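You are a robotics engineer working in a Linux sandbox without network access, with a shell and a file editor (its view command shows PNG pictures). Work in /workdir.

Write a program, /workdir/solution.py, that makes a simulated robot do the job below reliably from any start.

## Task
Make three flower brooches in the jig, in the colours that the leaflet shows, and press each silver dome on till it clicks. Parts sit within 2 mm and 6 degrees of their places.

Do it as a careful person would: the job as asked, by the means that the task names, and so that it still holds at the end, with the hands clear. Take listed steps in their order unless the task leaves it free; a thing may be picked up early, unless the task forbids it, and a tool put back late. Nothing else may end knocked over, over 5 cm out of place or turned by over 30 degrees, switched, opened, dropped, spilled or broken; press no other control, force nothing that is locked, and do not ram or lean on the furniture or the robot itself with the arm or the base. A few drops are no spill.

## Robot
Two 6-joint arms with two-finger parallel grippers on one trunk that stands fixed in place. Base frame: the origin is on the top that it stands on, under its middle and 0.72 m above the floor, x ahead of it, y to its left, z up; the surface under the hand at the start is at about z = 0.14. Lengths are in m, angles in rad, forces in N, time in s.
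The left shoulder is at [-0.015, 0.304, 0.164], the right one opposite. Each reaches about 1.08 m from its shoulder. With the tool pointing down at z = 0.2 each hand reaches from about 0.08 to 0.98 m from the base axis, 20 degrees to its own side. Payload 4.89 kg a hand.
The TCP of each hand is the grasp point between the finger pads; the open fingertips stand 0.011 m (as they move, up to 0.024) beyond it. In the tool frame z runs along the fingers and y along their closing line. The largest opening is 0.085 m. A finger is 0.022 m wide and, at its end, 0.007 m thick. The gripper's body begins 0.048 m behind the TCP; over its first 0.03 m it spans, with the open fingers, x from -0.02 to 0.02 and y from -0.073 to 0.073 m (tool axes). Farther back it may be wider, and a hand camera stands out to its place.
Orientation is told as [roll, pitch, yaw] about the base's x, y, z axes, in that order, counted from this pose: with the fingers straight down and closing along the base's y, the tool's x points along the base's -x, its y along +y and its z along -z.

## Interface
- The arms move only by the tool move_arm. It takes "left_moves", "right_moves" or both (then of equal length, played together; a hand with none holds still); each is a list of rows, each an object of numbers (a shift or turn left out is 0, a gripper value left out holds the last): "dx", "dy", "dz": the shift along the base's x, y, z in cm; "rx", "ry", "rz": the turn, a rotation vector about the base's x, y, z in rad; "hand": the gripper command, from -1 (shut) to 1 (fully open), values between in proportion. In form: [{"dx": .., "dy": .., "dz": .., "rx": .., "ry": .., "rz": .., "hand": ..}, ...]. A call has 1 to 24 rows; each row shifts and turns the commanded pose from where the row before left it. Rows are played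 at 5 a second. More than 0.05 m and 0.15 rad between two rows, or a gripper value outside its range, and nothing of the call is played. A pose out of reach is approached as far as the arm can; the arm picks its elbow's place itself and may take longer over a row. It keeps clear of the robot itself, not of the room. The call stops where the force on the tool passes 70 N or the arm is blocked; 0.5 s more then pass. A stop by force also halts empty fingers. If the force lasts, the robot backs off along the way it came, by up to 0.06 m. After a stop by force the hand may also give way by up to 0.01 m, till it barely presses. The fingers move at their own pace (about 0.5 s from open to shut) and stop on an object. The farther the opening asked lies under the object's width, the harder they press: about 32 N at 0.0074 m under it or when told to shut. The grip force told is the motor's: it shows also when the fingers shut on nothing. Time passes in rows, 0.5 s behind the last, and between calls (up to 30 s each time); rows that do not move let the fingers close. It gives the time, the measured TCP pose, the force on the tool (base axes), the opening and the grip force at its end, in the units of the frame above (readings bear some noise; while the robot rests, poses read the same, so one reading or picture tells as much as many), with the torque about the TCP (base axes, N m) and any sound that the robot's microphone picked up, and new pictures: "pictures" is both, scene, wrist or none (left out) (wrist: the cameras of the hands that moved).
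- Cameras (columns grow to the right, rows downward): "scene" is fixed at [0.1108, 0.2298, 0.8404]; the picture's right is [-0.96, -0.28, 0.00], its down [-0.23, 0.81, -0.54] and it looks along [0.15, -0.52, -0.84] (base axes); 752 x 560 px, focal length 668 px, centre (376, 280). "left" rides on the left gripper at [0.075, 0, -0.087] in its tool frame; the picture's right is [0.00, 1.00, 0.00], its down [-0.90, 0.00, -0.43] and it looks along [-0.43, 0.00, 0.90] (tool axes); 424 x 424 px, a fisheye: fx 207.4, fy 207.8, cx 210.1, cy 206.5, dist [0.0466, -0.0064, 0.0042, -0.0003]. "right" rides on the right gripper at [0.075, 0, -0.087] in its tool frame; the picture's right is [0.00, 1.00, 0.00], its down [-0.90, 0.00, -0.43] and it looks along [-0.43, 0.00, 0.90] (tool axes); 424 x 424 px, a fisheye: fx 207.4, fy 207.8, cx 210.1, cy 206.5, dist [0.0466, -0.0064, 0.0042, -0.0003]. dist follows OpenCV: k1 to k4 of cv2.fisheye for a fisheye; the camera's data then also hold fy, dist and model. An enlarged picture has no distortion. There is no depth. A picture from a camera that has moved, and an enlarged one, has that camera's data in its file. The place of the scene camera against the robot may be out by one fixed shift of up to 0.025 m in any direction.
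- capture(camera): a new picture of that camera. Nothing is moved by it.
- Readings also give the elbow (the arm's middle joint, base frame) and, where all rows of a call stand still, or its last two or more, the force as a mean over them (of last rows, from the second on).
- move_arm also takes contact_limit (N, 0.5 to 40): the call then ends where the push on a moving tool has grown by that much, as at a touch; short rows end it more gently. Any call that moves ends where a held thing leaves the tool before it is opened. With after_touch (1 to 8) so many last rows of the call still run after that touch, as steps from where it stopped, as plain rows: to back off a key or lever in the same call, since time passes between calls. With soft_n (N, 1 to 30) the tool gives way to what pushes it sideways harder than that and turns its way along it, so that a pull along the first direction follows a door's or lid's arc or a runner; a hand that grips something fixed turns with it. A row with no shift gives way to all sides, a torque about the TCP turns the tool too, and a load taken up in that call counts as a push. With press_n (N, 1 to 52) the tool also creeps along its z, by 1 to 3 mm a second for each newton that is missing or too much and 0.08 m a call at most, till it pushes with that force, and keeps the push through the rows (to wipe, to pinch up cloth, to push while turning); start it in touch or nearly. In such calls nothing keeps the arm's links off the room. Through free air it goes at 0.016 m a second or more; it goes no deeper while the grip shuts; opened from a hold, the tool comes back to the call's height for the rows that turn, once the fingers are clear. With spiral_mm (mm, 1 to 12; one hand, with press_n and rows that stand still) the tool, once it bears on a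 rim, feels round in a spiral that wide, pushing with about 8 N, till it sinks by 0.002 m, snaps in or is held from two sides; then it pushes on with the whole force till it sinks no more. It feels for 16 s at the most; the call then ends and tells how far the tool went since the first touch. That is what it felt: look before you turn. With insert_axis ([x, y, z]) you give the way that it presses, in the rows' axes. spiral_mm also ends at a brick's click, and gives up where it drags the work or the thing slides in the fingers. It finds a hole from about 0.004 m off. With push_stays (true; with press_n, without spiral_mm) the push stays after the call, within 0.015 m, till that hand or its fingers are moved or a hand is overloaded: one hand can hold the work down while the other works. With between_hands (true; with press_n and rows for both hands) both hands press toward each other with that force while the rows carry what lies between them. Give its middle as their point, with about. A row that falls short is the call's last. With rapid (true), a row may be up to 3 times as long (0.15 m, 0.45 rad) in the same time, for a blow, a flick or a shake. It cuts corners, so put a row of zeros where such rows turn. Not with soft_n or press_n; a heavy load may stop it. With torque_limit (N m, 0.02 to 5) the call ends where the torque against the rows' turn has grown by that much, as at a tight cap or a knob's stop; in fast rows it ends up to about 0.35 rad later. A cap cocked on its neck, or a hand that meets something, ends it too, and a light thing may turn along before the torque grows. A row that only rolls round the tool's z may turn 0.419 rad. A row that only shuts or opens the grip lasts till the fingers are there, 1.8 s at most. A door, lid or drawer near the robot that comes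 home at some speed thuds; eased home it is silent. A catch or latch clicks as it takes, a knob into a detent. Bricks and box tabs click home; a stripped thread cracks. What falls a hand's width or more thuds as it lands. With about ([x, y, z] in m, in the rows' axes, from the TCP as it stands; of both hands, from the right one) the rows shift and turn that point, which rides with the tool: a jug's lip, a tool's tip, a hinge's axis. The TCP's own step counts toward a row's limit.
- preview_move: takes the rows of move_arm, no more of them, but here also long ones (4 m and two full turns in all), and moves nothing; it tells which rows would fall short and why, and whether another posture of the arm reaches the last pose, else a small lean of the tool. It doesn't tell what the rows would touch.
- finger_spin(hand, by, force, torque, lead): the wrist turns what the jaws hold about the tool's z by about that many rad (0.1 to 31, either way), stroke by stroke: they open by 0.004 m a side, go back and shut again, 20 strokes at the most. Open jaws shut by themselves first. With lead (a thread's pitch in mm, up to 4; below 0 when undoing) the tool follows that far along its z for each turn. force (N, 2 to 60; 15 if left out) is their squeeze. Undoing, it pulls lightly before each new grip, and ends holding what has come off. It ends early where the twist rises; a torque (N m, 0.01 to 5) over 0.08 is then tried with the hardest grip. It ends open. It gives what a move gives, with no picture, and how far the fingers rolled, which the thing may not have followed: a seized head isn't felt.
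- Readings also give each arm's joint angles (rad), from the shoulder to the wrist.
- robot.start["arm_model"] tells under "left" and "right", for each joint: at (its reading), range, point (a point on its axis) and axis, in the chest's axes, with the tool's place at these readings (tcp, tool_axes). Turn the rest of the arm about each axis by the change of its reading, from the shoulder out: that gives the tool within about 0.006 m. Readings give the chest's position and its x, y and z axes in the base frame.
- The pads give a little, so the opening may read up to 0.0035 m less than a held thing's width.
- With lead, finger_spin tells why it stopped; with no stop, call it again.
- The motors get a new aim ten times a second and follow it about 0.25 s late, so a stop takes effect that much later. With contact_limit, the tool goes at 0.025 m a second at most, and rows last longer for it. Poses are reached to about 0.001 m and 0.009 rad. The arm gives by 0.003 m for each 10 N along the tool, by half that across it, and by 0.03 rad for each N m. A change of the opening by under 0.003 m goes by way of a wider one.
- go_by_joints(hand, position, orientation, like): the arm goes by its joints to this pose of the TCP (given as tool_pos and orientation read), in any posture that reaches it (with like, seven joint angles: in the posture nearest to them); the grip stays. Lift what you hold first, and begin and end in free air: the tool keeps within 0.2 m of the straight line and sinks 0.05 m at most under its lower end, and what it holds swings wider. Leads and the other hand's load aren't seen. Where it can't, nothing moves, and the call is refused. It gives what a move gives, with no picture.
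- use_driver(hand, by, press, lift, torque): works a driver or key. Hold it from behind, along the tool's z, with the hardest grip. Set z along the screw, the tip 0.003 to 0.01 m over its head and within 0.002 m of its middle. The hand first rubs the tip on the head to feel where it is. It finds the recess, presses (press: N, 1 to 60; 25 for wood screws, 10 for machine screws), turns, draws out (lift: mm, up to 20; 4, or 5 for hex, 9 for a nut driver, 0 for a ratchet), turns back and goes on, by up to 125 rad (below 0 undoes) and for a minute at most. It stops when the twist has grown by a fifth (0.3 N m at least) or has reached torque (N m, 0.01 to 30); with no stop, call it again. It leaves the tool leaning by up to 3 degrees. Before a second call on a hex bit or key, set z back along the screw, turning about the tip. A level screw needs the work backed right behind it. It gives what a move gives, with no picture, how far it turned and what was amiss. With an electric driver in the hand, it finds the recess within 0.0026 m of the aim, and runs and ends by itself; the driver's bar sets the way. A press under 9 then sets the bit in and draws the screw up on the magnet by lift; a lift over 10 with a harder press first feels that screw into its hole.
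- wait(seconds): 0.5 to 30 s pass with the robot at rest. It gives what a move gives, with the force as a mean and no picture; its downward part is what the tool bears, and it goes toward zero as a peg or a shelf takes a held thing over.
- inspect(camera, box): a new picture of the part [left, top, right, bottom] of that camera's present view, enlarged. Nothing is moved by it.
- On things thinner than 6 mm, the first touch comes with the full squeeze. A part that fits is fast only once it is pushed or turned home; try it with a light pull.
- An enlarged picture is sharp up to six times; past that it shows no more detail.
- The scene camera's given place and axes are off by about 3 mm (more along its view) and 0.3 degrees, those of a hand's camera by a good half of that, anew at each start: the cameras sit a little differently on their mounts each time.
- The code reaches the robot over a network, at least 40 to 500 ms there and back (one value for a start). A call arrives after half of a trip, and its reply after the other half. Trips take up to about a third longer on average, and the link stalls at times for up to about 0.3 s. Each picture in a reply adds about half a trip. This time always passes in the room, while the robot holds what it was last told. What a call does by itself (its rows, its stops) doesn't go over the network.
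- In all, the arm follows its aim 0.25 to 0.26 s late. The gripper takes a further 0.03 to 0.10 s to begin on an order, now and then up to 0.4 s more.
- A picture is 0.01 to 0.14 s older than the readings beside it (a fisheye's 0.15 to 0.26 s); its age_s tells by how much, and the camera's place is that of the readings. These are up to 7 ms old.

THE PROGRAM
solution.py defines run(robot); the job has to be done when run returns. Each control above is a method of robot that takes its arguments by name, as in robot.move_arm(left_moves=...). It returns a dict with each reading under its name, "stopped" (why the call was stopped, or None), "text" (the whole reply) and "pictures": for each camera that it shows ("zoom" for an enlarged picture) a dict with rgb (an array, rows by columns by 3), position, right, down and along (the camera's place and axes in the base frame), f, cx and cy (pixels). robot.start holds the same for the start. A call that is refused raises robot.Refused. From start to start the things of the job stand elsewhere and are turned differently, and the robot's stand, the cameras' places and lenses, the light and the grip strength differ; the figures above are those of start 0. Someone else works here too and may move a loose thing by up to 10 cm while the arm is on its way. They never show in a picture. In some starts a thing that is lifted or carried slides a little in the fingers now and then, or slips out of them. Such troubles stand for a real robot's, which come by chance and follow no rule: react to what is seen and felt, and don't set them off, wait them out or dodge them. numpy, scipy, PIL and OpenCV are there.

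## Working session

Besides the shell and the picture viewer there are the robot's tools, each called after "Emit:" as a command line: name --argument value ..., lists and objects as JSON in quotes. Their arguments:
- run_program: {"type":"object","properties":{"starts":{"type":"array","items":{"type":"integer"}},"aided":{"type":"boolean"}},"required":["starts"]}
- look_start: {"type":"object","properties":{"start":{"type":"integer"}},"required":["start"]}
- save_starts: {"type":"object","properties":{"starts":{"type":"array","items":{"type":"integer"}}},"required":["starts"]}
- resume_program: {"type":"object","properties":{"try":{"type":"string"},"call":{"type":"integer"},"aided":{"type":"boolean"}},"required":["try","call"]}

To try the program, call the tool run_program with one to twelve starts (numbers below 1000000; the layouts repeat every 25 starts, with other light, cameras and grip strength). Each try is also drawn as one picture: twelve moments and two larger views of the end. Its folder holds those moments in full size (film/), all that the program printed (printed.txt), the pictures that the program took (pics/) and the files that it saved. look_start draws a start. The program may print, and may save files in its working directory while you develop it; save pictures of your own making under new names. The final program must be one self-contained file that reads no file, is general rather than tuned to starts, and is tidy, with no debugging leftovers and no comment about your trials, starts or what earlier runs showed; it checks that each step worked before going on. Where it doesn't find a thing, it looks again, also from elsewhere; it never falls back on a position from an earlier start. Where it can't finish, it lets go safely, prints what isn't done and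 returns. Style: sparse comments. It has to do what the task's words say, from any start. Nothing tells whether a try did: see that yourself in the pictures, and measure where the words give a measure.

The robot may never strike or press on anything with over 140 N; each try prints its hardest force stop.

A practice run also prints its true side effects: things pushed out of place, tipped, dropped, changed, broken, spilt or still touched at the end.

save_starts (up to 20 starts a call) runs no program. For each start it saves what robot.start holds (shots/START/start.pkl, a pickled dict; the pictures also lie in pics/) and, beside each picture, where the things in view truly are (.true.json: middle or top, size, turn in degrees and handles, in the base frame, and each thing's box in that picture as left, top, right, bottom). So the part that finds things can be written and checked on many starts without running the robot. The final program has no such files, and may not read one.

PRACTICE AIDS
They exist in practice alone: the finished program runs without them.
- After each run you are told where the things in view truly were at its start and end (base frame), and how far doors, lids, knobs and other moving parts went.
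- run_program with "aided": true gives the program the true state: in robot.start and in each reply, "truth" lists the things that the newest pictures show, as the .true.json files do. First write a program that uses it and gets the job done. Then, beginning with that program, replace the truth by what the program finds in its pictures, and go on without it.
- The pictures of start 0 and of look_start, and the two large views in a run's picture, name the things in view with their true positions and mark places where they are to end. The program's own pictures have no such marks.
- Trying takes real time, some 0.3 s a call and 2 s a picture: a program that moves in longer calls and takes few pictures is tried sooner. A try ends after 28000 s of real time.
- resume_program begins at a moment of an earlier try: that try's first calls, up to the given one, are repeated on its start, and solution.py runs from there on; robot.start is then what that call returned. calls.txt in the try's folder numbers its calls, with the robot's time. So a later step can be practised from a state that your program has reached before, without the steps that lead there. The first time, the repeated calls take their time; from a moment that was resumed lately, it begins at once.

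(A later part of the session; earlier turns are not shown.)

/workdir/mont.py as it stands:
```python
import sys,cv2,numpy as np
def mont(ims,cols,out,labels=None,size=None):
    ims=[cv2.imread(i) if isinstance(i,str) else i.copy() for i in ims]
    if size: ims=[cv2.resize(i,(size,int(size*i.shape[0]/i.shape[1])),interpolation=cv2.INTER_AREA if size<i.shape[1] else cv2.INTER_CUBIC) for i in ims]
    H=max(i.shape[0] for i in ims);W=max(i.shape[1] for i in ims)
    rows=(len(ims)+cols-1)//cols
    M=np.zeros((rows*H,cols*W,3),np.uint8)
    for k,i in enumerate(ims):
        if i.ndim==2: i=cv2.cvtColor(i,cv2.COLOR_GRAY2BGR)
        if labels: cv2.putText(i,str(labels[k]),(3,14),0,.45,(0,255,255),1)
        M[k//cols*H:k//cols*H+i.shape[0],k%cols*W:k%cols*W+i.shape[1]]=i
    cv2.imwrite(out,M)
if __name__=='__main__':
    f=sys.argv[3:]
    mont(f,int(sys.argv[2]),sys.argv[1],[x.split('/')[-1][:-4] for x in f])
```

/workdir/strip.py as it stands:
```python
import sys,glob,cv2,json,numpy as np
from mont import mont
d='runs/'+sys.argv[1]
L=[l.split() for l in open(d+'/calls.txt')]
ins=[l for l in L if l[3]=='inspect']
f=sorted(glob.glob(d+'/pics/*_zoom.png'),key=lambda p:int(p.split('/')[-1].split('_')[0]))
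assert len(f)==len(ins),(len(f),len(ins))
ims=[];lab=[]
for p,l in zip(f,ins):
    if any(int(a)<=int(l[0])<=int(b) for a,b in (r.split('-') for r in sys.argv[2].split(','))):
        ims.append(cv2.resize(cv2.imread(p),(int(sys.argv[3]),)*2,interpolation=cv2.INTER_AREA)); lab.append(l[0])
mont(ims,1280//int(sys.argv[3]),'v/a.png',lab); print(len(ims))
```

View /workdir/v/slips036.png

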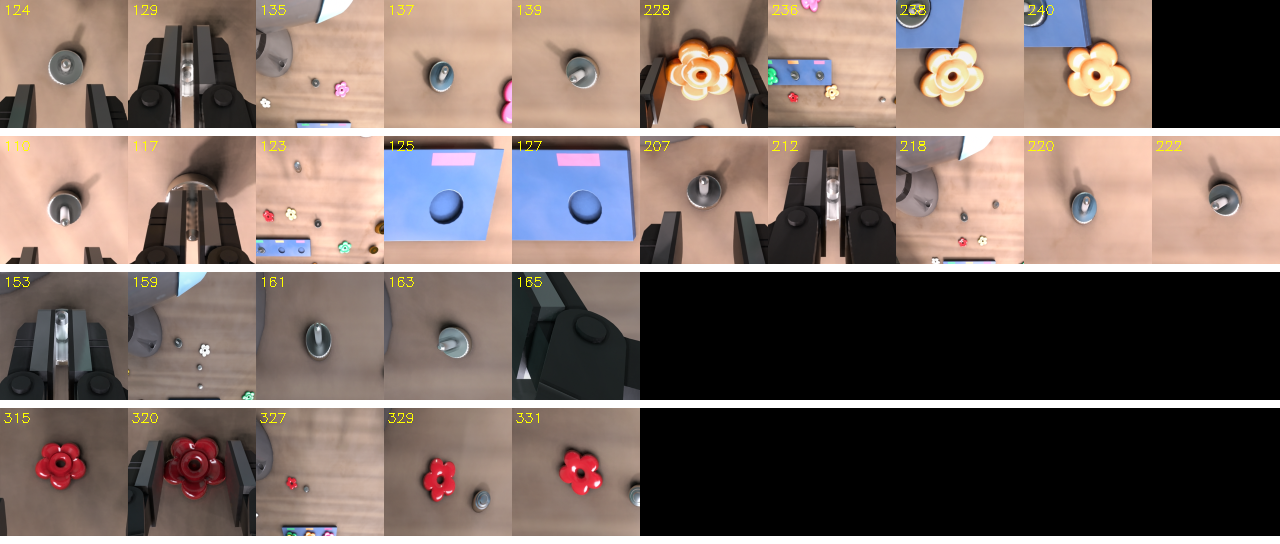

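Emit:
run_program --starts '[8023,8106,8208,8313,8418,8502,8623,8706,8808,8913,9018,9115]'

```text
start 8023: the program ran to its end; ended at 576 s after 426 calls; force stops 0; side effects: none; picture: runs/037_start8023/film.png
truly, at the start (base frame, m): brooch back middle [0.454, -0.361, 0.016], turned 68.0 degrees; large flower button middle [0.172, -0.195, 0.004], turned -122.0 degrees; small flower button middle [0.217, -0.473, 0.004], turned -179.0 degrees; brooch back middle [0.47, -0.236, 0.016], turned -80.0 degrees; large flower button middle [0.375, -0.019, 0.004], turned -100.0 degrees; small flower button middle [0.402, -0.281, 0.004], turned 37.0 degrees; brooch back middle [0.148, -0.3, 0.016], turned -26.0 degrees; large flower button middle [0.26, 0.03, 0.004], turned 35.0 degrees; small flower button middle [0.43, -0.484, 0.004], turned 43.0 degrees; centre dome middle [0.344, -0.441, 0.006], turned -27.0 degrees; centre dome middle [0.453, -0.428, 0.006], turned -37.0 degrees; centre dome middle [0.408, 0.042, 0.006], turned -21.0 degrees; thumb nut middle [0.41, 0.1, 0.008], turned -180.0 degrees; press spindle middle [0.425, 0.195, 0.044], turned -180.0 degrees; top chest drawer middle [0.473, -0.87, 0.014], slid to 0.0 (shut 0.0, open 0.313); thumb nut middle [0.335, 0.1, 0.008], turned -180.0 degrees
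truly, at the end (base frame, m): brooch back middle [0.334, -0.33, 0.026], turned 57.0 degrees; large flower button middle [0.172, -0.195, 0.004], turned -122.0 degrees; small flower button middle [0.217, -0.473, 0.004], turned -179.0 degrees; brooch back middle [0.333, -0.255, 0.026], turned -103.0 degrees; large flower button middle [0.333, -0.255, 0.023], turned -163.0 degrees; small flower button middle [0.334, -0.255, 0.031], turned 53.0 degrees; brooch back middle [0.31, -0.155, 0.024], turned -153.0 degrees; large flower button middle [0.335, -0.33, 0.023], turned -19.0 degrees; small flower button middle [0.334, -0.329, 0.031], turned 54.0 degrees; centre dome middle [0.334, -0.33, 0.041], turned -23.0 degrees; centre dome middle [0.333, -0.255, 0.041], turned -37.0 degrees; centre dome middle [0.408, 0.042, 0.006], turned -21.0 degrees; brooch jig middle [0.327, -0.255, 0.008], turned -90.0 degrees; brooch leaflet middle [0.619, -0.255, 0.133], turned -90.0 degrees; press bridge middle [0.42, 0.525, 0.01], turned -90.0 degrees; ram plate middle [0.335, 0.525, 0.006], turned -90.0 degrees
truly, parts that move: top chest drawer slides from 0 (shut) to 313 (open) mm: 0 at the start, 0 to 0 on the way, 0 at the end
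Brooch 3 is not done: no back was found.

start 8106: the program ran to its end; ended at 556 s after 442 calls; force stops 0; side effects: none; picture: runs/037_start8106/film.png
truly, at the start (base frame, m): brooch back middle [0.303, -0.083, 0.016], turned 60.0 degrees; large flower button middle [0.432, -0.207, 0.004], turned 81.0 degrees; small flower button middle [0.309, -0.416, 0.004], turned -60.0 degrees; brooch back middle [0.215, -0.453, 0.016], turned 176.0 degrees; large flower button middle [0.438, -0.103, 0.004], turned -122.0 degrees; small flower button middle [0.465, -0.425, 0.004], turned 94.0 degrees; brooch back middle [0.054, -0.162, 0.016], turned 133.0 degrees; large flower button middle [0.315, -0.018, 0.004], turned 83.0 degrees; small flower button middle [0.249, -0.336, 0.004], turned 159.0 degrees; centre dome middle [0.207, -0.095, 0.006], turned 172.0 degrees; centre dome middle [0.361, -0.405, 0.006], turned -112.0 degrees; centre dome middle [0.449, -0.289, 0.006], turned -89.0 degrees; top chest drawer middle [0.473, -0.87, 0.014], slid to 0.0 (shut 0.0, open 0.313); thumb nut middle [0.41, 0.1, 0.008], turned -180.0 degrees; press spindle middle [0.425, 0.195, 0.044], turned -180.0 degrees; thumb nut middle [0.335, 0.1, 0.008], turned -180.0 degrees
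truly, at the end (base frame, m): brooch back middle [0.334, -0.255, 0.026], turned -11.0 degrees; large flower button middle [0.336, -0.179, 0.023], turned 52.0 degrees; small flower button middle [0.335, -0.181, 0.031], turned -19.0 degrees; brooch back middle [0.334, -0.33, 0.026], turned -166.0 degrees; large flower button middle [0.333, -0.256, 0.023], turned -160.0 degrees; small flower button middle [0.333, -0.255, 0.031], turned 129.0 degrees; large flower button middle [0.335, -0.329, 0.023], turned 55.0 degrees; small flower button middle [0.334, -0.329, 0.031], turned 127.0 degrees; centre dome middle [0.334, -0.18, 0.041], turned 106.0 degrees; centre dome middle [0.334, -0.33, 0.041], turned -109.0 degrees; centre dome middle [0.334, -0.255, 0.041], turned -106.0 degrees; brooch jig middle [0.327, -0.255, 0.008], turned -90.0 degrees; brooch leaflet middle [0.621, -0.295, 0.133], turned -90.0 degrees; press bridge middle [0.42, 0.525, 0.01], turned -90.0 degrees; ram plate middle [0.335, 0.525, 0.006], turned -90.0 degrees; die spring middle [0.25, 0.475, 0.026], turned -90.0 degrees
truly, parts that move: top chest drawer slides from 0 (shut) to 313 (open) mm: 0 at the start, 0 to 0 on the way, 0 at the end

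start 8208: the program ran to its end; ended at 577 s after 456 calls; force stops 0; side effects: none; picture: runs/037_start8208/film.png
truly, at the start (base frame, m): brooch back middle [0.246, -0.361, 0.016], turned -57.0 degrees; large flower button middle [0.567, -0.018, 0.004], turned 29.0 degrees; small flower button middle [0.3, -0.401, 0.004], turned 0.0 degrees; brooch back middle [0.363, -0.42, 0.016], turned 136.0 degrees; large flower button middle [0.423, -0.133, 0.004], turned -42.0 degrees; small flower button middle [0.219, -0.28, 0.004], turned -176.0 degrees; brooch back middle [0.106, -0.308, 0.016], turned 176.0 degrees; large flower button middle [0.326, -0.012, 0.004], turned -175.0 degrees; small flower button middle [0.213, -0.204, 0.004], turned -159.0 degrees; centre dome middle [0.421, -0.289, 0.006], turned -143.0 degrees; centre dome middle [0.427, -0.21, 0.006], turned -36.0 degrees; centre dome middle [0.104, -0.169, 0.006], turned -7.0 degrees; thumb nut middle [0.41, 0.1, 0.008], turned -180.0 degrees; press spindle middle [0.425, 0.195, 0.044], turned -180.0 degrees; thumb nut middle [0.335, 0.1, 0.008], turned -180.0 degrees; brooch leaflet middle [0.616, -0.3, 0.133], turned -92.0 degrees
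truly, at the end (base frame, m): brooch back middle [0.333, -0.255, 0.026], turned -81.0 degrees; large flower button middle [0.335, -0.181, 0.023], turned -16.0 degrees; small flower button middle [0.335, -0.181, 0.031], turned -19.0 degrees; brooch back middle [0.334, -0.331, 0.026], turned 134.0 degrees; large flower button middle [0.334, -0.257, 0.023], turned -93.0 degrees; small flower button middle [0.333, -0.255, 0.031], turned 123.0 degrees; brooch back middle [0.334, -0.18, 0.026], turned 145.0 degrees; large flower button middle [0.333, -0.33, 0.023], turned 126.0 degrees; small flower button middle [0.333, -0.331, 0.031], turned -162.0 degrees; centre dome middle [0.334, -0.331, 0.041], turned -164.0 degrees; centre dome middle [0.333, -0.255, 0.041], turned -72.0 degrees; centre dome middle [0.334, -0.18, 0.041], turned -87.0 degrees; brooch jig middle [0.327, -0.255, 0.008], turned -90.0 degrees; brooch leaflet middle [0.616, -0.3, 0.133], turned -92.0 degrees; press bridge middle [0.42, 0.525, 0.01], turned -90.0 degrees; ram plate middle [0.335, 0.525, 0.006], turned -90.0 degrees

start 8313: the program ran to its end; ended at 640 s after 492 calls; force stops 0; side effects: none; picture: runs/037_start8313/film.png
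truly, at the start (base frame, m): brooch back middle [0.251, -0.322, 0.016], turned -79.0 degrees; large flower button middle [0.431, -0.191, 0.004], turned -4.0 degrees; small flower button middle [0.118, -0.214, 0.004], turned 64.0 degrees; brooch back middle [0.082, -0.314, 0.016], turned 162.0 degrees; large flower button middle [0.184, 0.028, 0.004], turned -110.0 degrees; small flower button middle [0.316, -0.49, 0.004], turned 85.0 degrees; brooch back middle [0.371, -0.412, 0.016], turned 17.0 degrees; large flower button middle [0.284, -0.026, 0.004], turned 136.0 degrees; small flower button middle [0.179, -0.51, 0.004], turned -127.0 degrees; centre dome middle [0.239, -0.229, 0.006], turned 60.0 degrees; centre dome middle [0.17, -0.231, 0.006], turned -76.0 degrees; centre dome middle [0.485, -0.036, 0.006], turned -2.0 degrees; brooch leaflet middle [0.62, -0.248, 0.133], turned -92.0 degrees; top chest drawer middle [0.473, -0.87, 0.014], slid to 0.0 (shut 0.0, open 0.313); thumb nut middle [0.41, 0.1, 0.008], turned -180.0 degrees; press spindle middle [0.425, 0.195, 0.044], turned -180.0 degrees
truly, at the end (base frame, m): brooch back middle [0.334, -0.255, 0.026], turned -104.0 degrees; large flower button middle [0.335, -0.18, 0.023], turned -16.0 degrees; small flower button middle [0.334, -0.179, 0.031], turned 53.0 degrees; large flower button middle [0.334, -0.256, 0.023], turned -165.0 degrees; small flower button middle [0.334, -0.254, 0.031], turned 123.0 degrees; brooch back middle [0.335, -0.33, 0.026], turned 11.0 degrees; large flower button middle [0.334, -0.329, 0.023], turned 125.0 degrees; small flower button middle [0.334, -0.331, 0.031], turned -91.0 degrees; centre dome middle [0.335, -0.33, 0.041], turned 7.0 degrees; centre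 dome middle [0.334, -0.255, 0.041], turned -141.0 degrees; centre dome middle [0.334, -0.18, 0.041], turned -13.0 degrees; brooch jig middle [0.327, -0.255, 0.008], turned -90.0 degrees; brooch leaflet middle [0.62, -0.248, 0.133], turned -92.0 degrees; press bridge middle [0.42, 0.525, 0.01], turned -90.0 degrees; press leaflet middle [0.619, 0.345, 0.133], turned -90.0 degrees; press base middle [0.335, 0.325, 0.068], turned -90.0 degrees
truly, parts that move: top chest drawer slides from 0 (shut) to 313 (open) mm: 0 at the start, 0 to 0 on the way, 0 at the end

start 8418: the program ran to its end; ended at 895 s after 558 calls; force stops 0; side effects: none; picture: runs/037_start8418/film.png
truly, at the start (base frame, m): brooch back middle [0.484, -0.244, 0.016], turned -73.0 degrees; large flower button middle [0.242, -0.097, 0.004], turned -168.0 degrees; small flower button middle [0.243, -0.467, 0.004], turned 75.0 degrees; brooch back middle [0.304, -0.002, 0.016], turned -14.0 degrees; large flower button middle [0.483, -0.409, 0.004], turned -25.0 degrees; small flower button middle [0.125, -0.315, 0.004], turned -8.0 degrees; brooch back middle [0.317, -0.42, 0.016], turned 89.0 degrees; large flower button middle [0.381, -0.04, 0.004], turned -8.0 degrees; small flower button middle [0.187, -0.346, 0.004], turned 60.0 degrees; centre dome middle [0.447, -0.061, 0.006], turned -102.0 degrees; centre dome middle [0.165, -0.455, 0.006], turned 90.0 degrees; centre dome middle [0.161, -0.257, 0.006], turned 133.0 degrees; top chest drawer middle [0.473, -0.87, 0.014], slid to 0.0 (shut 0.0, open 0.313); hand vacuum middle [0.63, -0.869, 0.216], turned -86.0 degrees; thumb nut middle [0.41, 0.1, 0.008], turned -180.0 degrees; thumb nut middle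 [0.335, 0.1, 0.008], turned -180.0 degrees
truly, at the end (base frame, m): brooch back middle [0.333, -0.255, 0.026], turned -78.0 degrees; large flower button middle [0.334, -0.178, 0.023], turned 126.0 degrees; small flower button middle [0.335, -0.179, 0.031], turned 55.0 degrees; brooch back middle [0.335, -0.179, 0.026], turned -75.0 degrees; large flower button middle [0.334, -0.256, 0.023], turned -89.0 degrees; small flower button middle [0.333, -0.255, 0.031], turned -89.0 degrees; brooch back middle [0.334, -0.33, 0.026], turned 84.0 degrees; large flower button middle [0.334, -0.331, 0.023], turned -90.0 degrees; small flower button middle [0.128, -0.372, 0.004], turned 68.0 degrees; centre dome middle [0.335, -0.179, 0.041], turned -144.0 degrees; centre dome middle [0.165, -0.455, 0.006], turned 90.0 degrees; centre dome middle [0.333, -0.255, 0.041], turned 73.0 degrees; brooch jig middle [0.327, -0.255, 0.008], turned -90.0 degrees; press bridge middle [0.42, 0.525, 0.01], turned -90.0 degrees; ram plate middle [0.335, 0.525, 0.006], turned -90.0 degrees; brooch leaflet middle [0.629, -0.331, 0.133], turned -89.0 degrees
truly, parts that move: top chest drawer slides from 0 (shut) to 313 (open) mm: 0 at the start, 0 to 0 on the way, 0 at the end
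Brooch 1 is not done: its small flower could not be fitted.

start 8502: the program ran to its end; ended at 667 s after 488 calls; force stops 0; side effects: none; picture: runs/037_start8502/film.png
truly, at the start (base frame, m): brooch back middle [0.312, -0.144, 0.016], turned -31.0 degrees; large flower button middle [0.417, -0.221, 0.004], turned 19.0 degrees; small flower button middle [0.17, -0.387, 0.004], turned 4.0 degrees; brooch back middle [0.166, -0.136, 0.016], turned 177.0 degrees; large flower button middle [0.445, -0.106, 0.004], turned -178.0 degrees; small flower button middle [0.327, -0.555, 0.004], turned -176.0 degrees; brooch back middle [0.141, -0.184, 0.016], turned -36.0 degrees; large flower button middle [0.139, -0.311, 0.004], turned 70.0 degrees; small flower button middle [0.21, -0.576, 0.004], turned -176.0 degrees; centre dome middle [0.423, -0.353, 0.006], turned -156.0 degrees; centre dome middle [0.476, -0.19, 0.006], turned -73.0 degrees; centre dome middle [0.218, -0.49, 0.006], turned -13.0 degrees; press spindle middle [0.425, 0.095, 0.044], turned -180.0 degrees; thumb nut middle [0.41, 0.0, 0.008], turned -180.0 degrees; spindle block middle [0.425, 0.095, 0.02], turned -90.0 degrees; thumb nut middle [0.335, 0.0, 0.008], turned -180.0 degrees
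truly, at the end (base frame, m): brooch back middle [0.333, -0.429, 0.026], turned -80.0 degrees; large flower button middle [0.334, -0.281, 0.023], turned -22.0 degrees; small flower button middle [0.334, -0.281, 0.031], turned -20.0 degrees; brooch back middle [0.334, -0.281, 0.026], turned 104.0 degrees; large flower button middle [0.333, -0.354, 0.023], turned 126.0 degrees; small flower button middle [0.333, -0.355, 0.031], turned -163.0 degrees; brooch back middle [0.334, -0.355, 0.026], turned -108.0 degrees; large flower button middle [0.334, -0.429, 0.023], turned -19.0 degrees; small flower button middle [0.333, -0.43, 0.031], turned -91.0 degrees; centre dome middle [0.333, -0.429, 0.041], turned -171.0 degrees; centre dome middle [0.334, -0.281, 0.041], turned -104.0 degrees; centre dome middle [0.334, -0.355, 0.041], turned 9.0 degrees; brooch jig middle [0.327, -0.355, 0.008], turned -90.0 degrees; brooch leaflet middle [0.611, -0.32, 0.133], turned -92.0 degrees; press bridge middle [0.42, 0.425, 0.01], turned -90.0 degrees; ram plate middle [0.335, 0.425, 0.006], turned -90.0 degrees

start 8623: the program ran to its end; ended at 701 s after 442 calls; force stops 0; side effects: none; picture: runs/037_start8623/film.png
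truly, at the start (base frame, m): brooch back middle [0.454, -0.361, 0.016], turned 68.0 degrees; large flower button middle [0.172, -0.195, 0.004], turned -122.0 degrees; small flower button middle [0.217, -0.473, 0.004], turned -179.0 degrees; brooch back middle [0.47, -0.236, 0.016], turned -80.0 degrees; large flower button middle [0.375, -0.019, 0.004], turned -100.0 degrees; small flower button middle [0.402, -0.281, 0.004], turned 37.0 degrees; brooch back middle [0.148, -0.3, 0.016], turned -26.0 degrees; large flower button middle [0.26, 0.03, 0.004], turned 35.0 degrees; small flower button middle [0.43, -0.484, 0.004], turned 43.0 degrees; centre dome middle [0.344, -0.441, 0.006], turned -27.0 degrees; centre dome middle [0.453, -0.428, 0.006], turned -37.0 degrees; centre dome middle [0.408, 0.042, 0.006], turned -21.0 degrees; top chest drawer middle [0.473, -0.87, 0.014], slid to 0.0 (shut 0.0, open 0.313); thumb nut middle [0.41, 0.1, 0.008], turned -180.0 degrees; brooch leaflet middle [0.619, -0.255, 0.133], turned -90.0 degrees; press spindle middle [0.425, 0.195, 0.044], turned -180.0 degrees
truly, at the end (base frame, m): brooch back middle [0.334, -0.33, 0.026], turned 70.0 degrees; large flower button middle [0.332, -0.18, 0.023], turned -161.0 degrees; small flower button middle [0.332, -0.181, 0.031], turned -162.0 degrees; brooch back middle [0.334, -0.256, 0.026], turned -83.0 degrees; large flower button middle [0.333, -0.256, 0.023], turned -162.0 degrees; small flower button middle [0.334, -0.255, 0.031], turned -18.0 degrees; brooch back middle [0.333, -0.18, 0.026], turned -83.0 degrees; large flower button middle [0.336, -0.33, 0.023], turned -18.0 degrees; small flower button middle [0.335, -0.329, 0.031], turned 54.0 degrees; centre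 dome middle [0.334, -0.33, 0.041], turned -23.0 degrees; centre dome middle [0.334, -0.256, 0.041], turned -37.0 degrees; centre dome middle [0.333, -0.18, 0.041], turned -83.0 degrees; brooch jig middle [0.327, -0.255, 0.008], turned -90.0 degrees; brooch leaflet middle [0.619, -0.255, 0.133], turned -90.0 degrees; press bridge middle [0.42, 0.525, 0.01], turned -90.0 degrees; ram plate middle [0.335, 0.525, 0.006], turned -90.0 degrees
truly, parts that move: top chest drawer slides from 0 (shut) to 313 (open) mm: 0 at the start, 0 to 0 on the way, 0 at the end

start 8706: the program ran to its end; ended at 554 s after 475 calls; force stops 1, the hardest at 70 N; side effects: none; picture: runs/037_start8706/film.png
truly, at the start (base frame, m): brooch back middle [0.303, -0.083, 0.016], turned 60.0 degrees; large flower button middle [0.432, -0.207, 0.004], turned 81.0 degrees; small flower button middle [0.309, -0.416, 0.004], turned -60.0 degrees; brooch back middle [0.215, -0.453, 0.016], turned 176.0 degrees; large flower button middle [0.438, -0.103, 0.004], turned -122.0 degrees; small flower button middle [0.465, -0.425, 0.004], turned 94.0 degrees; brooch back middle [0.054, -0.162, 0.016], turned 133.0 degrees; large flower button middle [0.315, -0.018, 0.004], turned 83.0 degrees; small flower button middle [0.249, -0.336, 0.004], turned 159.0 degrees; centre dome middle [0.207, -0.095, 0.006], turned 172.0 degrees; centre dome middle [0.361, -0.405, 0.006], turned -112.0 degrees; centre dome middle [0.449, -0.289, 0.006], turned -89.0 degrees; brooch leaflet middle [0.621, -0.295, 0.133], turned -90.0 degrees; press spindle middle [0.425, 0.195, 0.044], turned -180.0 degrees; hand vacuum middle [0.63, -0.869, 0.216], turned -86.0 degrees; thumb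 nut middle [0.41, 0.1, 0.008], turned -180.0 degrees
truly, at the end (base frame, m): brooch back middle [0.334, -0.255, 0.026], turned 12.0 degrees; large flower button middle [0.335, -0.179, 0.023], turned 54.0 degrees; small flower button middle [0.335, -0.181, 0.031], turned -18.0 degrees; brooch back middle [0.335, -0.33, 0.026], turned -168.0 degrees; large flower button middle [0.333, -0.256, 0.023], turned -162.0 degrees; small flower button middle [0.334, -0.255, 0.031], turned 126.0 degrees; large flower button middle [0.336, -0.329, 0.023], turned 56.0 degrees; small flower button middle [0.335, -0.33, 0.031], turned 56.0 degrees; centre dome middle [0.335, -0.18, 0.041], turned 106.0 degrees; centre dome middle [0.335, -0.33, 0.041], turned -112.0 degrees; centre dome middle [0.334, -0.255, 0.041], turned -107.0 degrees; brooch jig middle [0.327, -0.255, 0.008], turned -90.0 degrees; brooch leaflet middle [0.621, -0.295, 0.133], turned -90.0 degrees; press bridge middle [0.42, 0.525, 0.01], turned -90.0 degrees; ram plate middle [0.335, 0.525, 0.006], turned -90.0 degrees; die spring middle [0.25, 0.475, 0.026], turned -90.0 degrees

start 8808: the program ran to its end; ended at 557 s after 468 calls; force stops 0; side effects: none; picture: runs/037_start8808/film.png
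truly, at the start (base frame, m): brooch back middle [0.246, -0.361, 0.016], turned -57.0 degrees; large flower button middle [0.567, -0.018, 0.004], turned 29.0 degrees; small flower button middle [0.3, -0.401, 0.004], turned 0.0 degrees; brooch back middle [0.363, -0.42, 0.016], turned 136.0 degrees; large flower button middle [0.423, -0.133, 0.004], turned -42.0 degrees; small flower button middle [0.219, -0.28, 0.004], turned -176.0 degrees; brooch back middle [0.106, -0.308, 0.016], turned 176.0 degrees; large flower button middle [0.326, -0.012, 0.004], turned -175.0 degrees; small flower button middle [0.213, -0.204, 0.004], turned -159.0 degrees; centre dome middle [0.421, -0.289, 0.006], turned -143.0 degrees; centre dome middle [0.427, -0.21, 0.006], turned -36.0 degrees; centre dome middle [0.104, -0.169, 0.006], turned -7.0 degrees; hand vacuum middle [0.63, -0.869, 0.216], turned -86.0 degrees; hand vacuum power button middle [0.636, -0.949, 0.292], slid to -0.0 (shut 0.0, open 0.002); brooch leaflet middle [0.616, -0.3, 0.133], turned -92.0 degrees; thumb nut middle [0.41, 0.1, 0.008], turned -180.0 degrees
truly, at the end (base frame, m): brooch back middle [0.334, -0.255, 0.026], turned -82.0 degrees; large flower button middle [0.334, -0.181, 0.023], turned -18.0 degrees; small flower button middle [0.334, -0.18, 0.031], turned -18.0 degrees; brooch back middle [0.334, -0.33, 0.026], turned 135.0 degrees; large flower button middle [0.335, -0.257, 0.023], turned -93.0 degrees; small flower button middle [0.334, -0.255, 0.031], turned 123.0 degrees; brooch back middle [0.333, -0.18, 0.026], turned 146.0 degrees; large flower button middle [0.333, -0.329, 0.023], turned 125.0 degrees; small flower button middle [0.333, -0.33, 0.031], turned -163.0 degrees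; centre dome middle [0.334, -0.33, 0.041], turned -163.0 degrees; centre dome middle [0.334, -0.255, 0.041], turned -71.0 degrees; centre dome middle [0.333, -0.18, 0.041], turned -90.0 degrees; brooch jig middle [0.327, -0.255, 0.008], turned -90.0 degrees; brooch leaflet middle [0.616, -0.3, 0.133], turned -92.0 degrees; press bridge middle [0.42, 0.525, 0.01], turned -90.0 degrees; ram plate middle [0.335, 0.525, 0.006], turned -90.0 degrees
truly, parts that move: hand vacuum power button slides from 0 (shut) to 2 (open) mm: -0 at the start, -0 to -0 on the way, -0 at the end

start 8913: the program ran to its end; ended at 604 s after 502 calls; force stops 0; side effects: none; picture: runs/037_start8913/film.png
truly, at the start (base frame, m): brooch back middle [0.25, -0.322, 0.016], turned -79.0 degrees; large flower button middle [0.431, -0.191, 0.004], turned -4.0 degrees; small flower button middle [0.118, -0.214, 0.004], turned 64.0 degrees; brooch back middle [0.082, -0.314, 0.016], turned 162.0 degrees; large flower button middle [0.184, 0.028, 0.004], turned -110.0 degrees; small flower button middle [0.316, -0.49, 0.004], turned 85.0 degrees; brooch back middle [0.371, -0.412, 0.016], turned 17.0 degrees; large flower button middle [0.284, -0.026, 0.004], turned 136.0 degrees; small flower button middle [0.178, -0.51, 0.004], turned -127.0 degrees; centre dome middle [0.239, -0.229, 0.006], turned 60.0 degrees; centre dome middle [0.17, -0.231, 0.006], turned -76.0 degrees; centre dome middle [0.485, -0.036, 0.006], turned -2.0 degrees; brooch leaflet middle [0.62, -0.249, 0.133], turned -92.0 degrees; brooch jig middle [0.327, -0.255, 0.008], turned -90.0 degrees; thumb nut middle [0.41, 0.1, 0.008], turned 180.0 degrees; thumb nut middle [0.335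, 0.1, 0.008], turned 180.0 degrees
truly, at the end (base frame, m): brooch back middle [0.334, -0.256, 0.026], turned -109.0 degrees; large flower button middle [0.335, -0.181, 0.023], turned -19.0 degrees; small flower button middle [0.334, -0.18, 0.031], turned 53.0 degrees; brooch back middle [0.334, -0.18, 0.026], turned 135.0 degrees; large flower button middle [0.333, -0.256, 0.023], turned -165.0 degrees; small flower button middle [0.333, -0.255, 0.031], turned 123.0 degrees; brooch back middle [0.333, -0.331, 0.026], turned 12.0 degrees; large flower button middle [0.332, -0.33, 0.023], turned 126.0 degrees; small flower button middle [0.333, -0.332, 0.031], turned -90.0 degrees; centre dome middle [0.333, -0.331, 0.041], turned 12.0 degrees; centre dome middle [0.334, -0.256, 0.041], turned -139.0 degrees; centre dome middle [0.334, -0.18, 0.041], turned -11.0 degrees; brooch jig middle [0.327, -0.255, 0.008], turned -90.0 degrees; brooch leaflet middle [0.62, -0.249, 0.133], turned -92.0 degrees; press bridge middle [0.42, 0.525, 0.01], turned -90.0 degrees; ram plate middle [0.335, 0.525, 0.006], turned -90.0 degrees

start 9018: the program ran to its end; ended at 637 s after 525 calls; force stops 0; side effects: none; picture: runs/037_start9018/film.png
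truly, at the start (base frame, m): brooch back middle [0.484, -0.244, 0.016], turned -73.0 degrees; large flower button middle [0.242, -0.097, 0.004], turned -168.0 degrees; small flower button middle [0.243, -0.467, 0.004], turned 75.0 degrees; brooch back middle [0.304, -0.002, 0.016], turned -14.0 degrees; large flower button middle [0.483, -0.409, 0.004], turned -25.0 degrees; small flower button middle [0.125, -0.315, 0.004], turned -8.0 degrees; brooch back middle [0.317, -0.42, 0.016], turned 89.0 degrees; large flower button middle [0.381, -0.04, 0.004], turned -8.0 degrees; small flower button middle [0.187, -0.346, 0.004], turned 60.0 degrees; centre dome middle [0.447, -0.061, 0.006], turned -102.0 degrees; centre dome middle [0.165, -0.455, 0.006], turned 90.0 degrees; centre dome middle [0.161, -0.257, 0.006], turned 133.0 degrees; thumb nut middle [0.41, 0.1, 0.008], turned -180.0 degrees; press spindle middle [0.425, 0.195, 0.044], turned -180.0 degrees; thumb nut middle [0.335, 0.1, 0.008], turned -180.0 degrees; spindle block middle [0.425, 0.195, 0.02], turned -90.0 degrees
truly, at the end (base frame, m): brooch back middle [0.334, -0.255, 0.026], turned -100.0 degrees; large flower button middle [0.334, -0.178, 0.023], turned 127.0 degrees; small flower button middle [0.335, -0.179, 0.031], turned 54.0 degrees; brooch back middle [0.334, -0.18, 0.026], turned -80.0 degrees; large flower button middle [0.334, -0.256, 0.023], turned -90.0 degrees; small flower button middle [0.335, -0.255, 0.031], turned -90.0 degrees; brooch back middle [0.334, -0.33, 0.026], turned 80.0 degrees; large flower button middle [0.335, -0.331, 0.023], turned -91.0 degrees; small flower button middle [0.334, -0.33, 0.031], turned 57.0 degrees; centre dome middle [0.334,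 -0.255, 0.041], turned -141.0 degrees; centre dome middle [0.334, -0.18, 0.041], turned 116.0 degrees; centre dome middle [0.334, -0.33, 0.041], turned 73.0 degrees; brooch jig middle [0.327, -0.255, 0.008], turned -90.0 degrees; press bridge middle [0.42, 0.525, 0.01], turned -90.0 degrees; ram plate middle [0.335, 0.525, 0.006], turned -90.0 degrees; brooch leaflet middle [0.629, -0.331, 0.133], turned -89.0 degrees

start 9115: the program ran to its end; ended at 558 s after 422 calls; force stops 0; side effects: none; picture: runs/037_start9115/film.png
truly, at the start (base frame, m): brooch back middle [0.191, -0.27, 0.016], turned 140.0 degrees; large flower button middle [0.445, -0.054, 0.004], turned -49.0 degrees; small flower button middle [0.438, -0.473, 0.004], turned 83.0 degrees; brooch back middle [0.41, -0.316, 0.016], turned 83.0 degrees; large flower button middle [0.46, -0.247, 0.004], turned 43.0 degrees; small flower button middle [0.381, -0.513, 0.004], turned -78.0 degrees; brooch back middle [0.186, -0.174, 0.016], turned 94.0 degrees; large flower button middle [0.262, -0.095, 0.004], turned -108.0 degrees; small flower button middle [0.293, -0.442, 0.004], turned -126.0 degrees; centre dome middle [0.261, -0.213, 0.006], turned -147.0 degrees; centre dome middle [0.324, 0.029, 0.006], turned -34.0 degrees; centre dome middle [0.434, -0.369, 0.006], turned 8.0 degrees; brooch leaflet middle [0.616, -0.257, 0.133], turned -91.0 degrees; thumb nut middle [0.41, 0.1, 0.008], turned -180.0 degrees; thumb nut middle [0.335, 0.1, 0.008], turned -180.0 degrees; press spindle middle [0.425, 0.195, 0.044], turned -180.0 degrees
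truly, at the end (base frame, m): brooch back middle [0.335, -0.18, 0.026], turned 103.0 degrees; large flower button middle [0.335, -0.181, 0.023], turned -93.0 degrees; small flower button middle [0.335, -0.179, 0.031], turned 53.0 degrees; brooch back middle [0.333, -0.33, 0.026], turned 82.0 degrees; large flower button middle [0.335, -0.255, 0.023], turned 54.0 degrees; small flower button middle [0.334, -0.255, 0.031], turned -19.0 degrees; brooch back middle [0.334, -0.255, 0.026], turned 31.0 degrees; large flower button middle [0.333, -0.33, 0.023], turned -164.0 degrees; small flower button middle [0.333, -0.33, 0.031], turned -90.0 degrees; centre dome middle [0.334, -0.255, 0.041], turned -176.0 degrees; centre dome middle [0.335, -0.18, 0.041], turned -96.0 degrees; centre dome middle [0.333, -0.33, 0.041], turned 0.0 degrees; brooch jig middle [0.327, -0.255, 0.008], turned -90.0 degrees; brooch leaflet middle [0.616, -0.257, 0.133], turned -91.0 degrees; press bridge middle [0.42, 0.525, 0.01], turned -90.0 degrees; ram plate middle [0.335, 0.525, 0.006], turned -90.0 degrees
```

```bash
cd /workdir && md5sum solution.py && cat build.sh && ls src old && cat runs/037_start8023/printed.txt && awk '{printf "%s:%s:%s ", $1,$2,substr($4,1,4)}' runs/037_start8023/calls.txt | cut -c1-4200
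```

```text
cd1794766d1992d947b2b25289b53ecd  solution.py
#!/bin/bash
cd /workdir
if [ "$1" = clean ]; then cat src/a_vision.py src/b_job.py > solution.py
else cat src/a_vision.py src/b_job.py src/dev.py > solution.py; [ -n "$1" ] && cat "$1" >> solution.py; fi
python -c "import solution"
old:
a_v1.py
a_v2.py
b_job_031.py
b_job_034.py
b_job_ctx_pre_final.py
b_v1.py
b_v2.py
solution_clean_026_027.py
solution_clean_031.py
solution_clean_034.py
solution_clean_036.py

src:
a_vision.py
b_job.py
b_job_v1.bak
dev.py
drop.py
exp1.py
exp2.py
exp3.py
only_prep.py
Brooch 3 is not done: no back was found.
1:3.0:move 2:4.2:move 3:7.9:move 4:8.0:insp 5:8.8:insp 6:9.0:insp 7:9.2:insp 8:9.4:insp 9:9.6:insp 10:9.8:insp 11:10.1:insp 12:10.3:insp 13:10.6:insp 14:10.8:insp 15:11.1:insp 16:11.3:insp 17:13.6:move 18:13.7:insp 19:14.5:insp 20:14.8:insp 21:15.0:insp 22:15.2:insp 23:15.5:insp 24:15.7:insp 25:15.9:insp 26:16.2:insp 27:18.3:move 28:18.4:insp 29:19.3:insp 30:19.6:insp 31:19.8:insp 32:22.0:move 33:22.1:insp 34:23.0:insp 35:23.2:insp 36:25.5:move 37:25.6:insp 38:26.3:insp 39:26.6:insp 40:26.9:insp 41:27.1:insp 42:27.3:insp 43:29.6:move 44:29.7:insp 45:30.5:insp 46:30.8:insp 47:31.0:insp 48:31.3:insp 49:35.1:move 50:35.2:insp 51:38.5:move 52:38.6:insp 53:41.0:move 54:41.0:insp 55:46.5:move 56:48.3:move 57:48.3:insp 58:51.1:move 59:51.2:insp 60:54.8:move 61:54.8:insp 62:55.0:insp 63:55.5:prev 64:57.0:move 65:59.0:move 66:63.2:move 67:63.3:insp 68:65.6:move 69:67.5:move 70:68.3:move 71:69.3:move 72:69.4:insp 73:70.6:move 74:71.7:move 75:72.9:move 76:73.7:move 77:73.7:insp 78:75.8:move 79:76.5:move 80:78.7:move 81:79.5:move 82:80.2:move 83:81.0:move 84:81.8:move 85:82.6:move 86:83.7:move 87:84.5:move 88:86.1:move 89:87.6:move 90:88.4:move 91:89.3:move 92:90.5:move 93:91.3:move 94:91.4:insp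 95:91.6:prev 96:92.6:move 97:94.1:move 98:98.3:move 99:98.4:insp 100:100.7:move 101:102.7:move 102:103.5:move 103:104.2:move 104:105.2:move 105:105.3:insp 106:106.5:move 107:107.8:move 108:109.1:move 109:109.9:move 110:110.0:insp 111:112.4:move 112:114.4:move 113:116.2:move 114:116.9:move 115:117.7:move 116:118.5:move 117:119.5:move 118:120.7:move 119:121.5:move 120:121.5:insp 121:121.7:prev 122:122.7:move 123:125.7:move 124:130.5:move 125:130.6:insp 126:133.0:move 127:135.4:move 128:136.2:move 129:137.0:move 130:137.9:move 131:138.0:insp 132:139.5:move 133:141.3:move 134:143.6:move 135:146.5:move 136:147.5:move 137:148.7:move 138:148.8:prev 139:149.6:move 140:151.4:move 141:151.5:insp 142:153.8:move 143:155.7:move 144:156.5:move 145:157.5:move 146:157.6:insp 147:158.8:move 148:161.6:move 149:162.8:move 150:163.8:move 151:164.8:move 152:165.5:move 153:165.6:insp 154:166.9:move 155:168.1:move 156:169.1:move 157:169.2:insp 158:171.0:move 159:171.1:insp 160:172.7:move 161:172.8:insp 162:186.7:move 163:186.8:insp 164:188.2:move 165:188.2:insp 166:200.9:move 167:201.0:insp 168:202.6:move 169:202.7:insp 170:215.1:move 171:215.2:insp 172:216.8:move 173:216.9:insp 174:227.4:move 175:227.5:insp 176:229.2:move 177:229.2:insp 178:242.7:move 179:242.8:insp 180:244.4:move 181:244.5:insp 182:256.6:move 183:256.6:insp 184:258.2:move 185:258.3:insp 186:271.8:move 187:271.9:insp 188:273.3:move 189:273.4:insp 190:285.9:move 191:286.0:insp 192:287.4:move 193:287.5:insp 194:301.8:move 195:301.9:insp 196:303.3:move 197:303.4:insp 198:316.2:move 199:316.3:insp 200:318.1:move 201:318.1:insp 202:332.4:move 203:332.5:insp 204:333.4:insp 205:333.6:insp 206:336.3:move 207:336.4:insp 208:339.1:move 209:339.1:insp 210:339.9:insp 211:342.9:move 212:343.0:insp 213:343.9:insp 214:344.1:insp 215:344.3:insp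 216:344.6:insp 217:344.8:insp 218:345.0:insp 219:345.2:insp 220:345.4:insp 221:347.8:move 222:347.8:insp 223:348.7:insp 224:348.9:insp 225:349.1:insp 226:352.2:move 227:352.4:insp 228:353.4:insp 229:353.6:insp 230:353.9:insp 231:354.1:insp 232:354.3:insp 233:354.6:insp 234:356.9:move 235:356.9:insp 236:359.4:move 237:359.5:insp 238:360.4:insp 239:360.6:insp 240:360.8:insp 241:361.0:insp 242:363.1:move 243:363.1:insp 244:363.9:insp 245:364.1:insp 246:364.3:insp 247:364.6:insp 248:364.8:insp 249:365.0:insp 250:367.1:move 251:367.2:insp 252:368.0:insp 253:368.2:insp 254:370.4:move 255:370.4:insp 256:371.2:insp 257:373.7:move 258:373.8:insp 259:374.7:insp 260:375.0:insp 261:375.2:insp 262:375.6:insp 263:378.5:move 264:378.6:insp 265:379.4:insp 266:379.6:insp 267:379.9:prev 268:381.6:move 269:385.6:move 270:389.8:move 271:389.8:insp 272:392.4:move 273:394.4:move 274:395.1:move 275:396.6:move 276:396.7:insp 277:398.2:move 278:399.4:move 279:402.2:move 280:403.0:move 281:403.1:insp 282:405.3:move 283:406.1:move 284:406.9:move 285:408.7:move 286:413.2:move 287:414.0:move 288:415.1:move 289:416.3:move 290:417.1:move 291:417.1:insp 292:417.4:prev 293:418.4:move 294:420.9:move 295:425
```

```bash
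cd /workdir && python strip.py 037_start8023 110-230 160
```

```text
53
```

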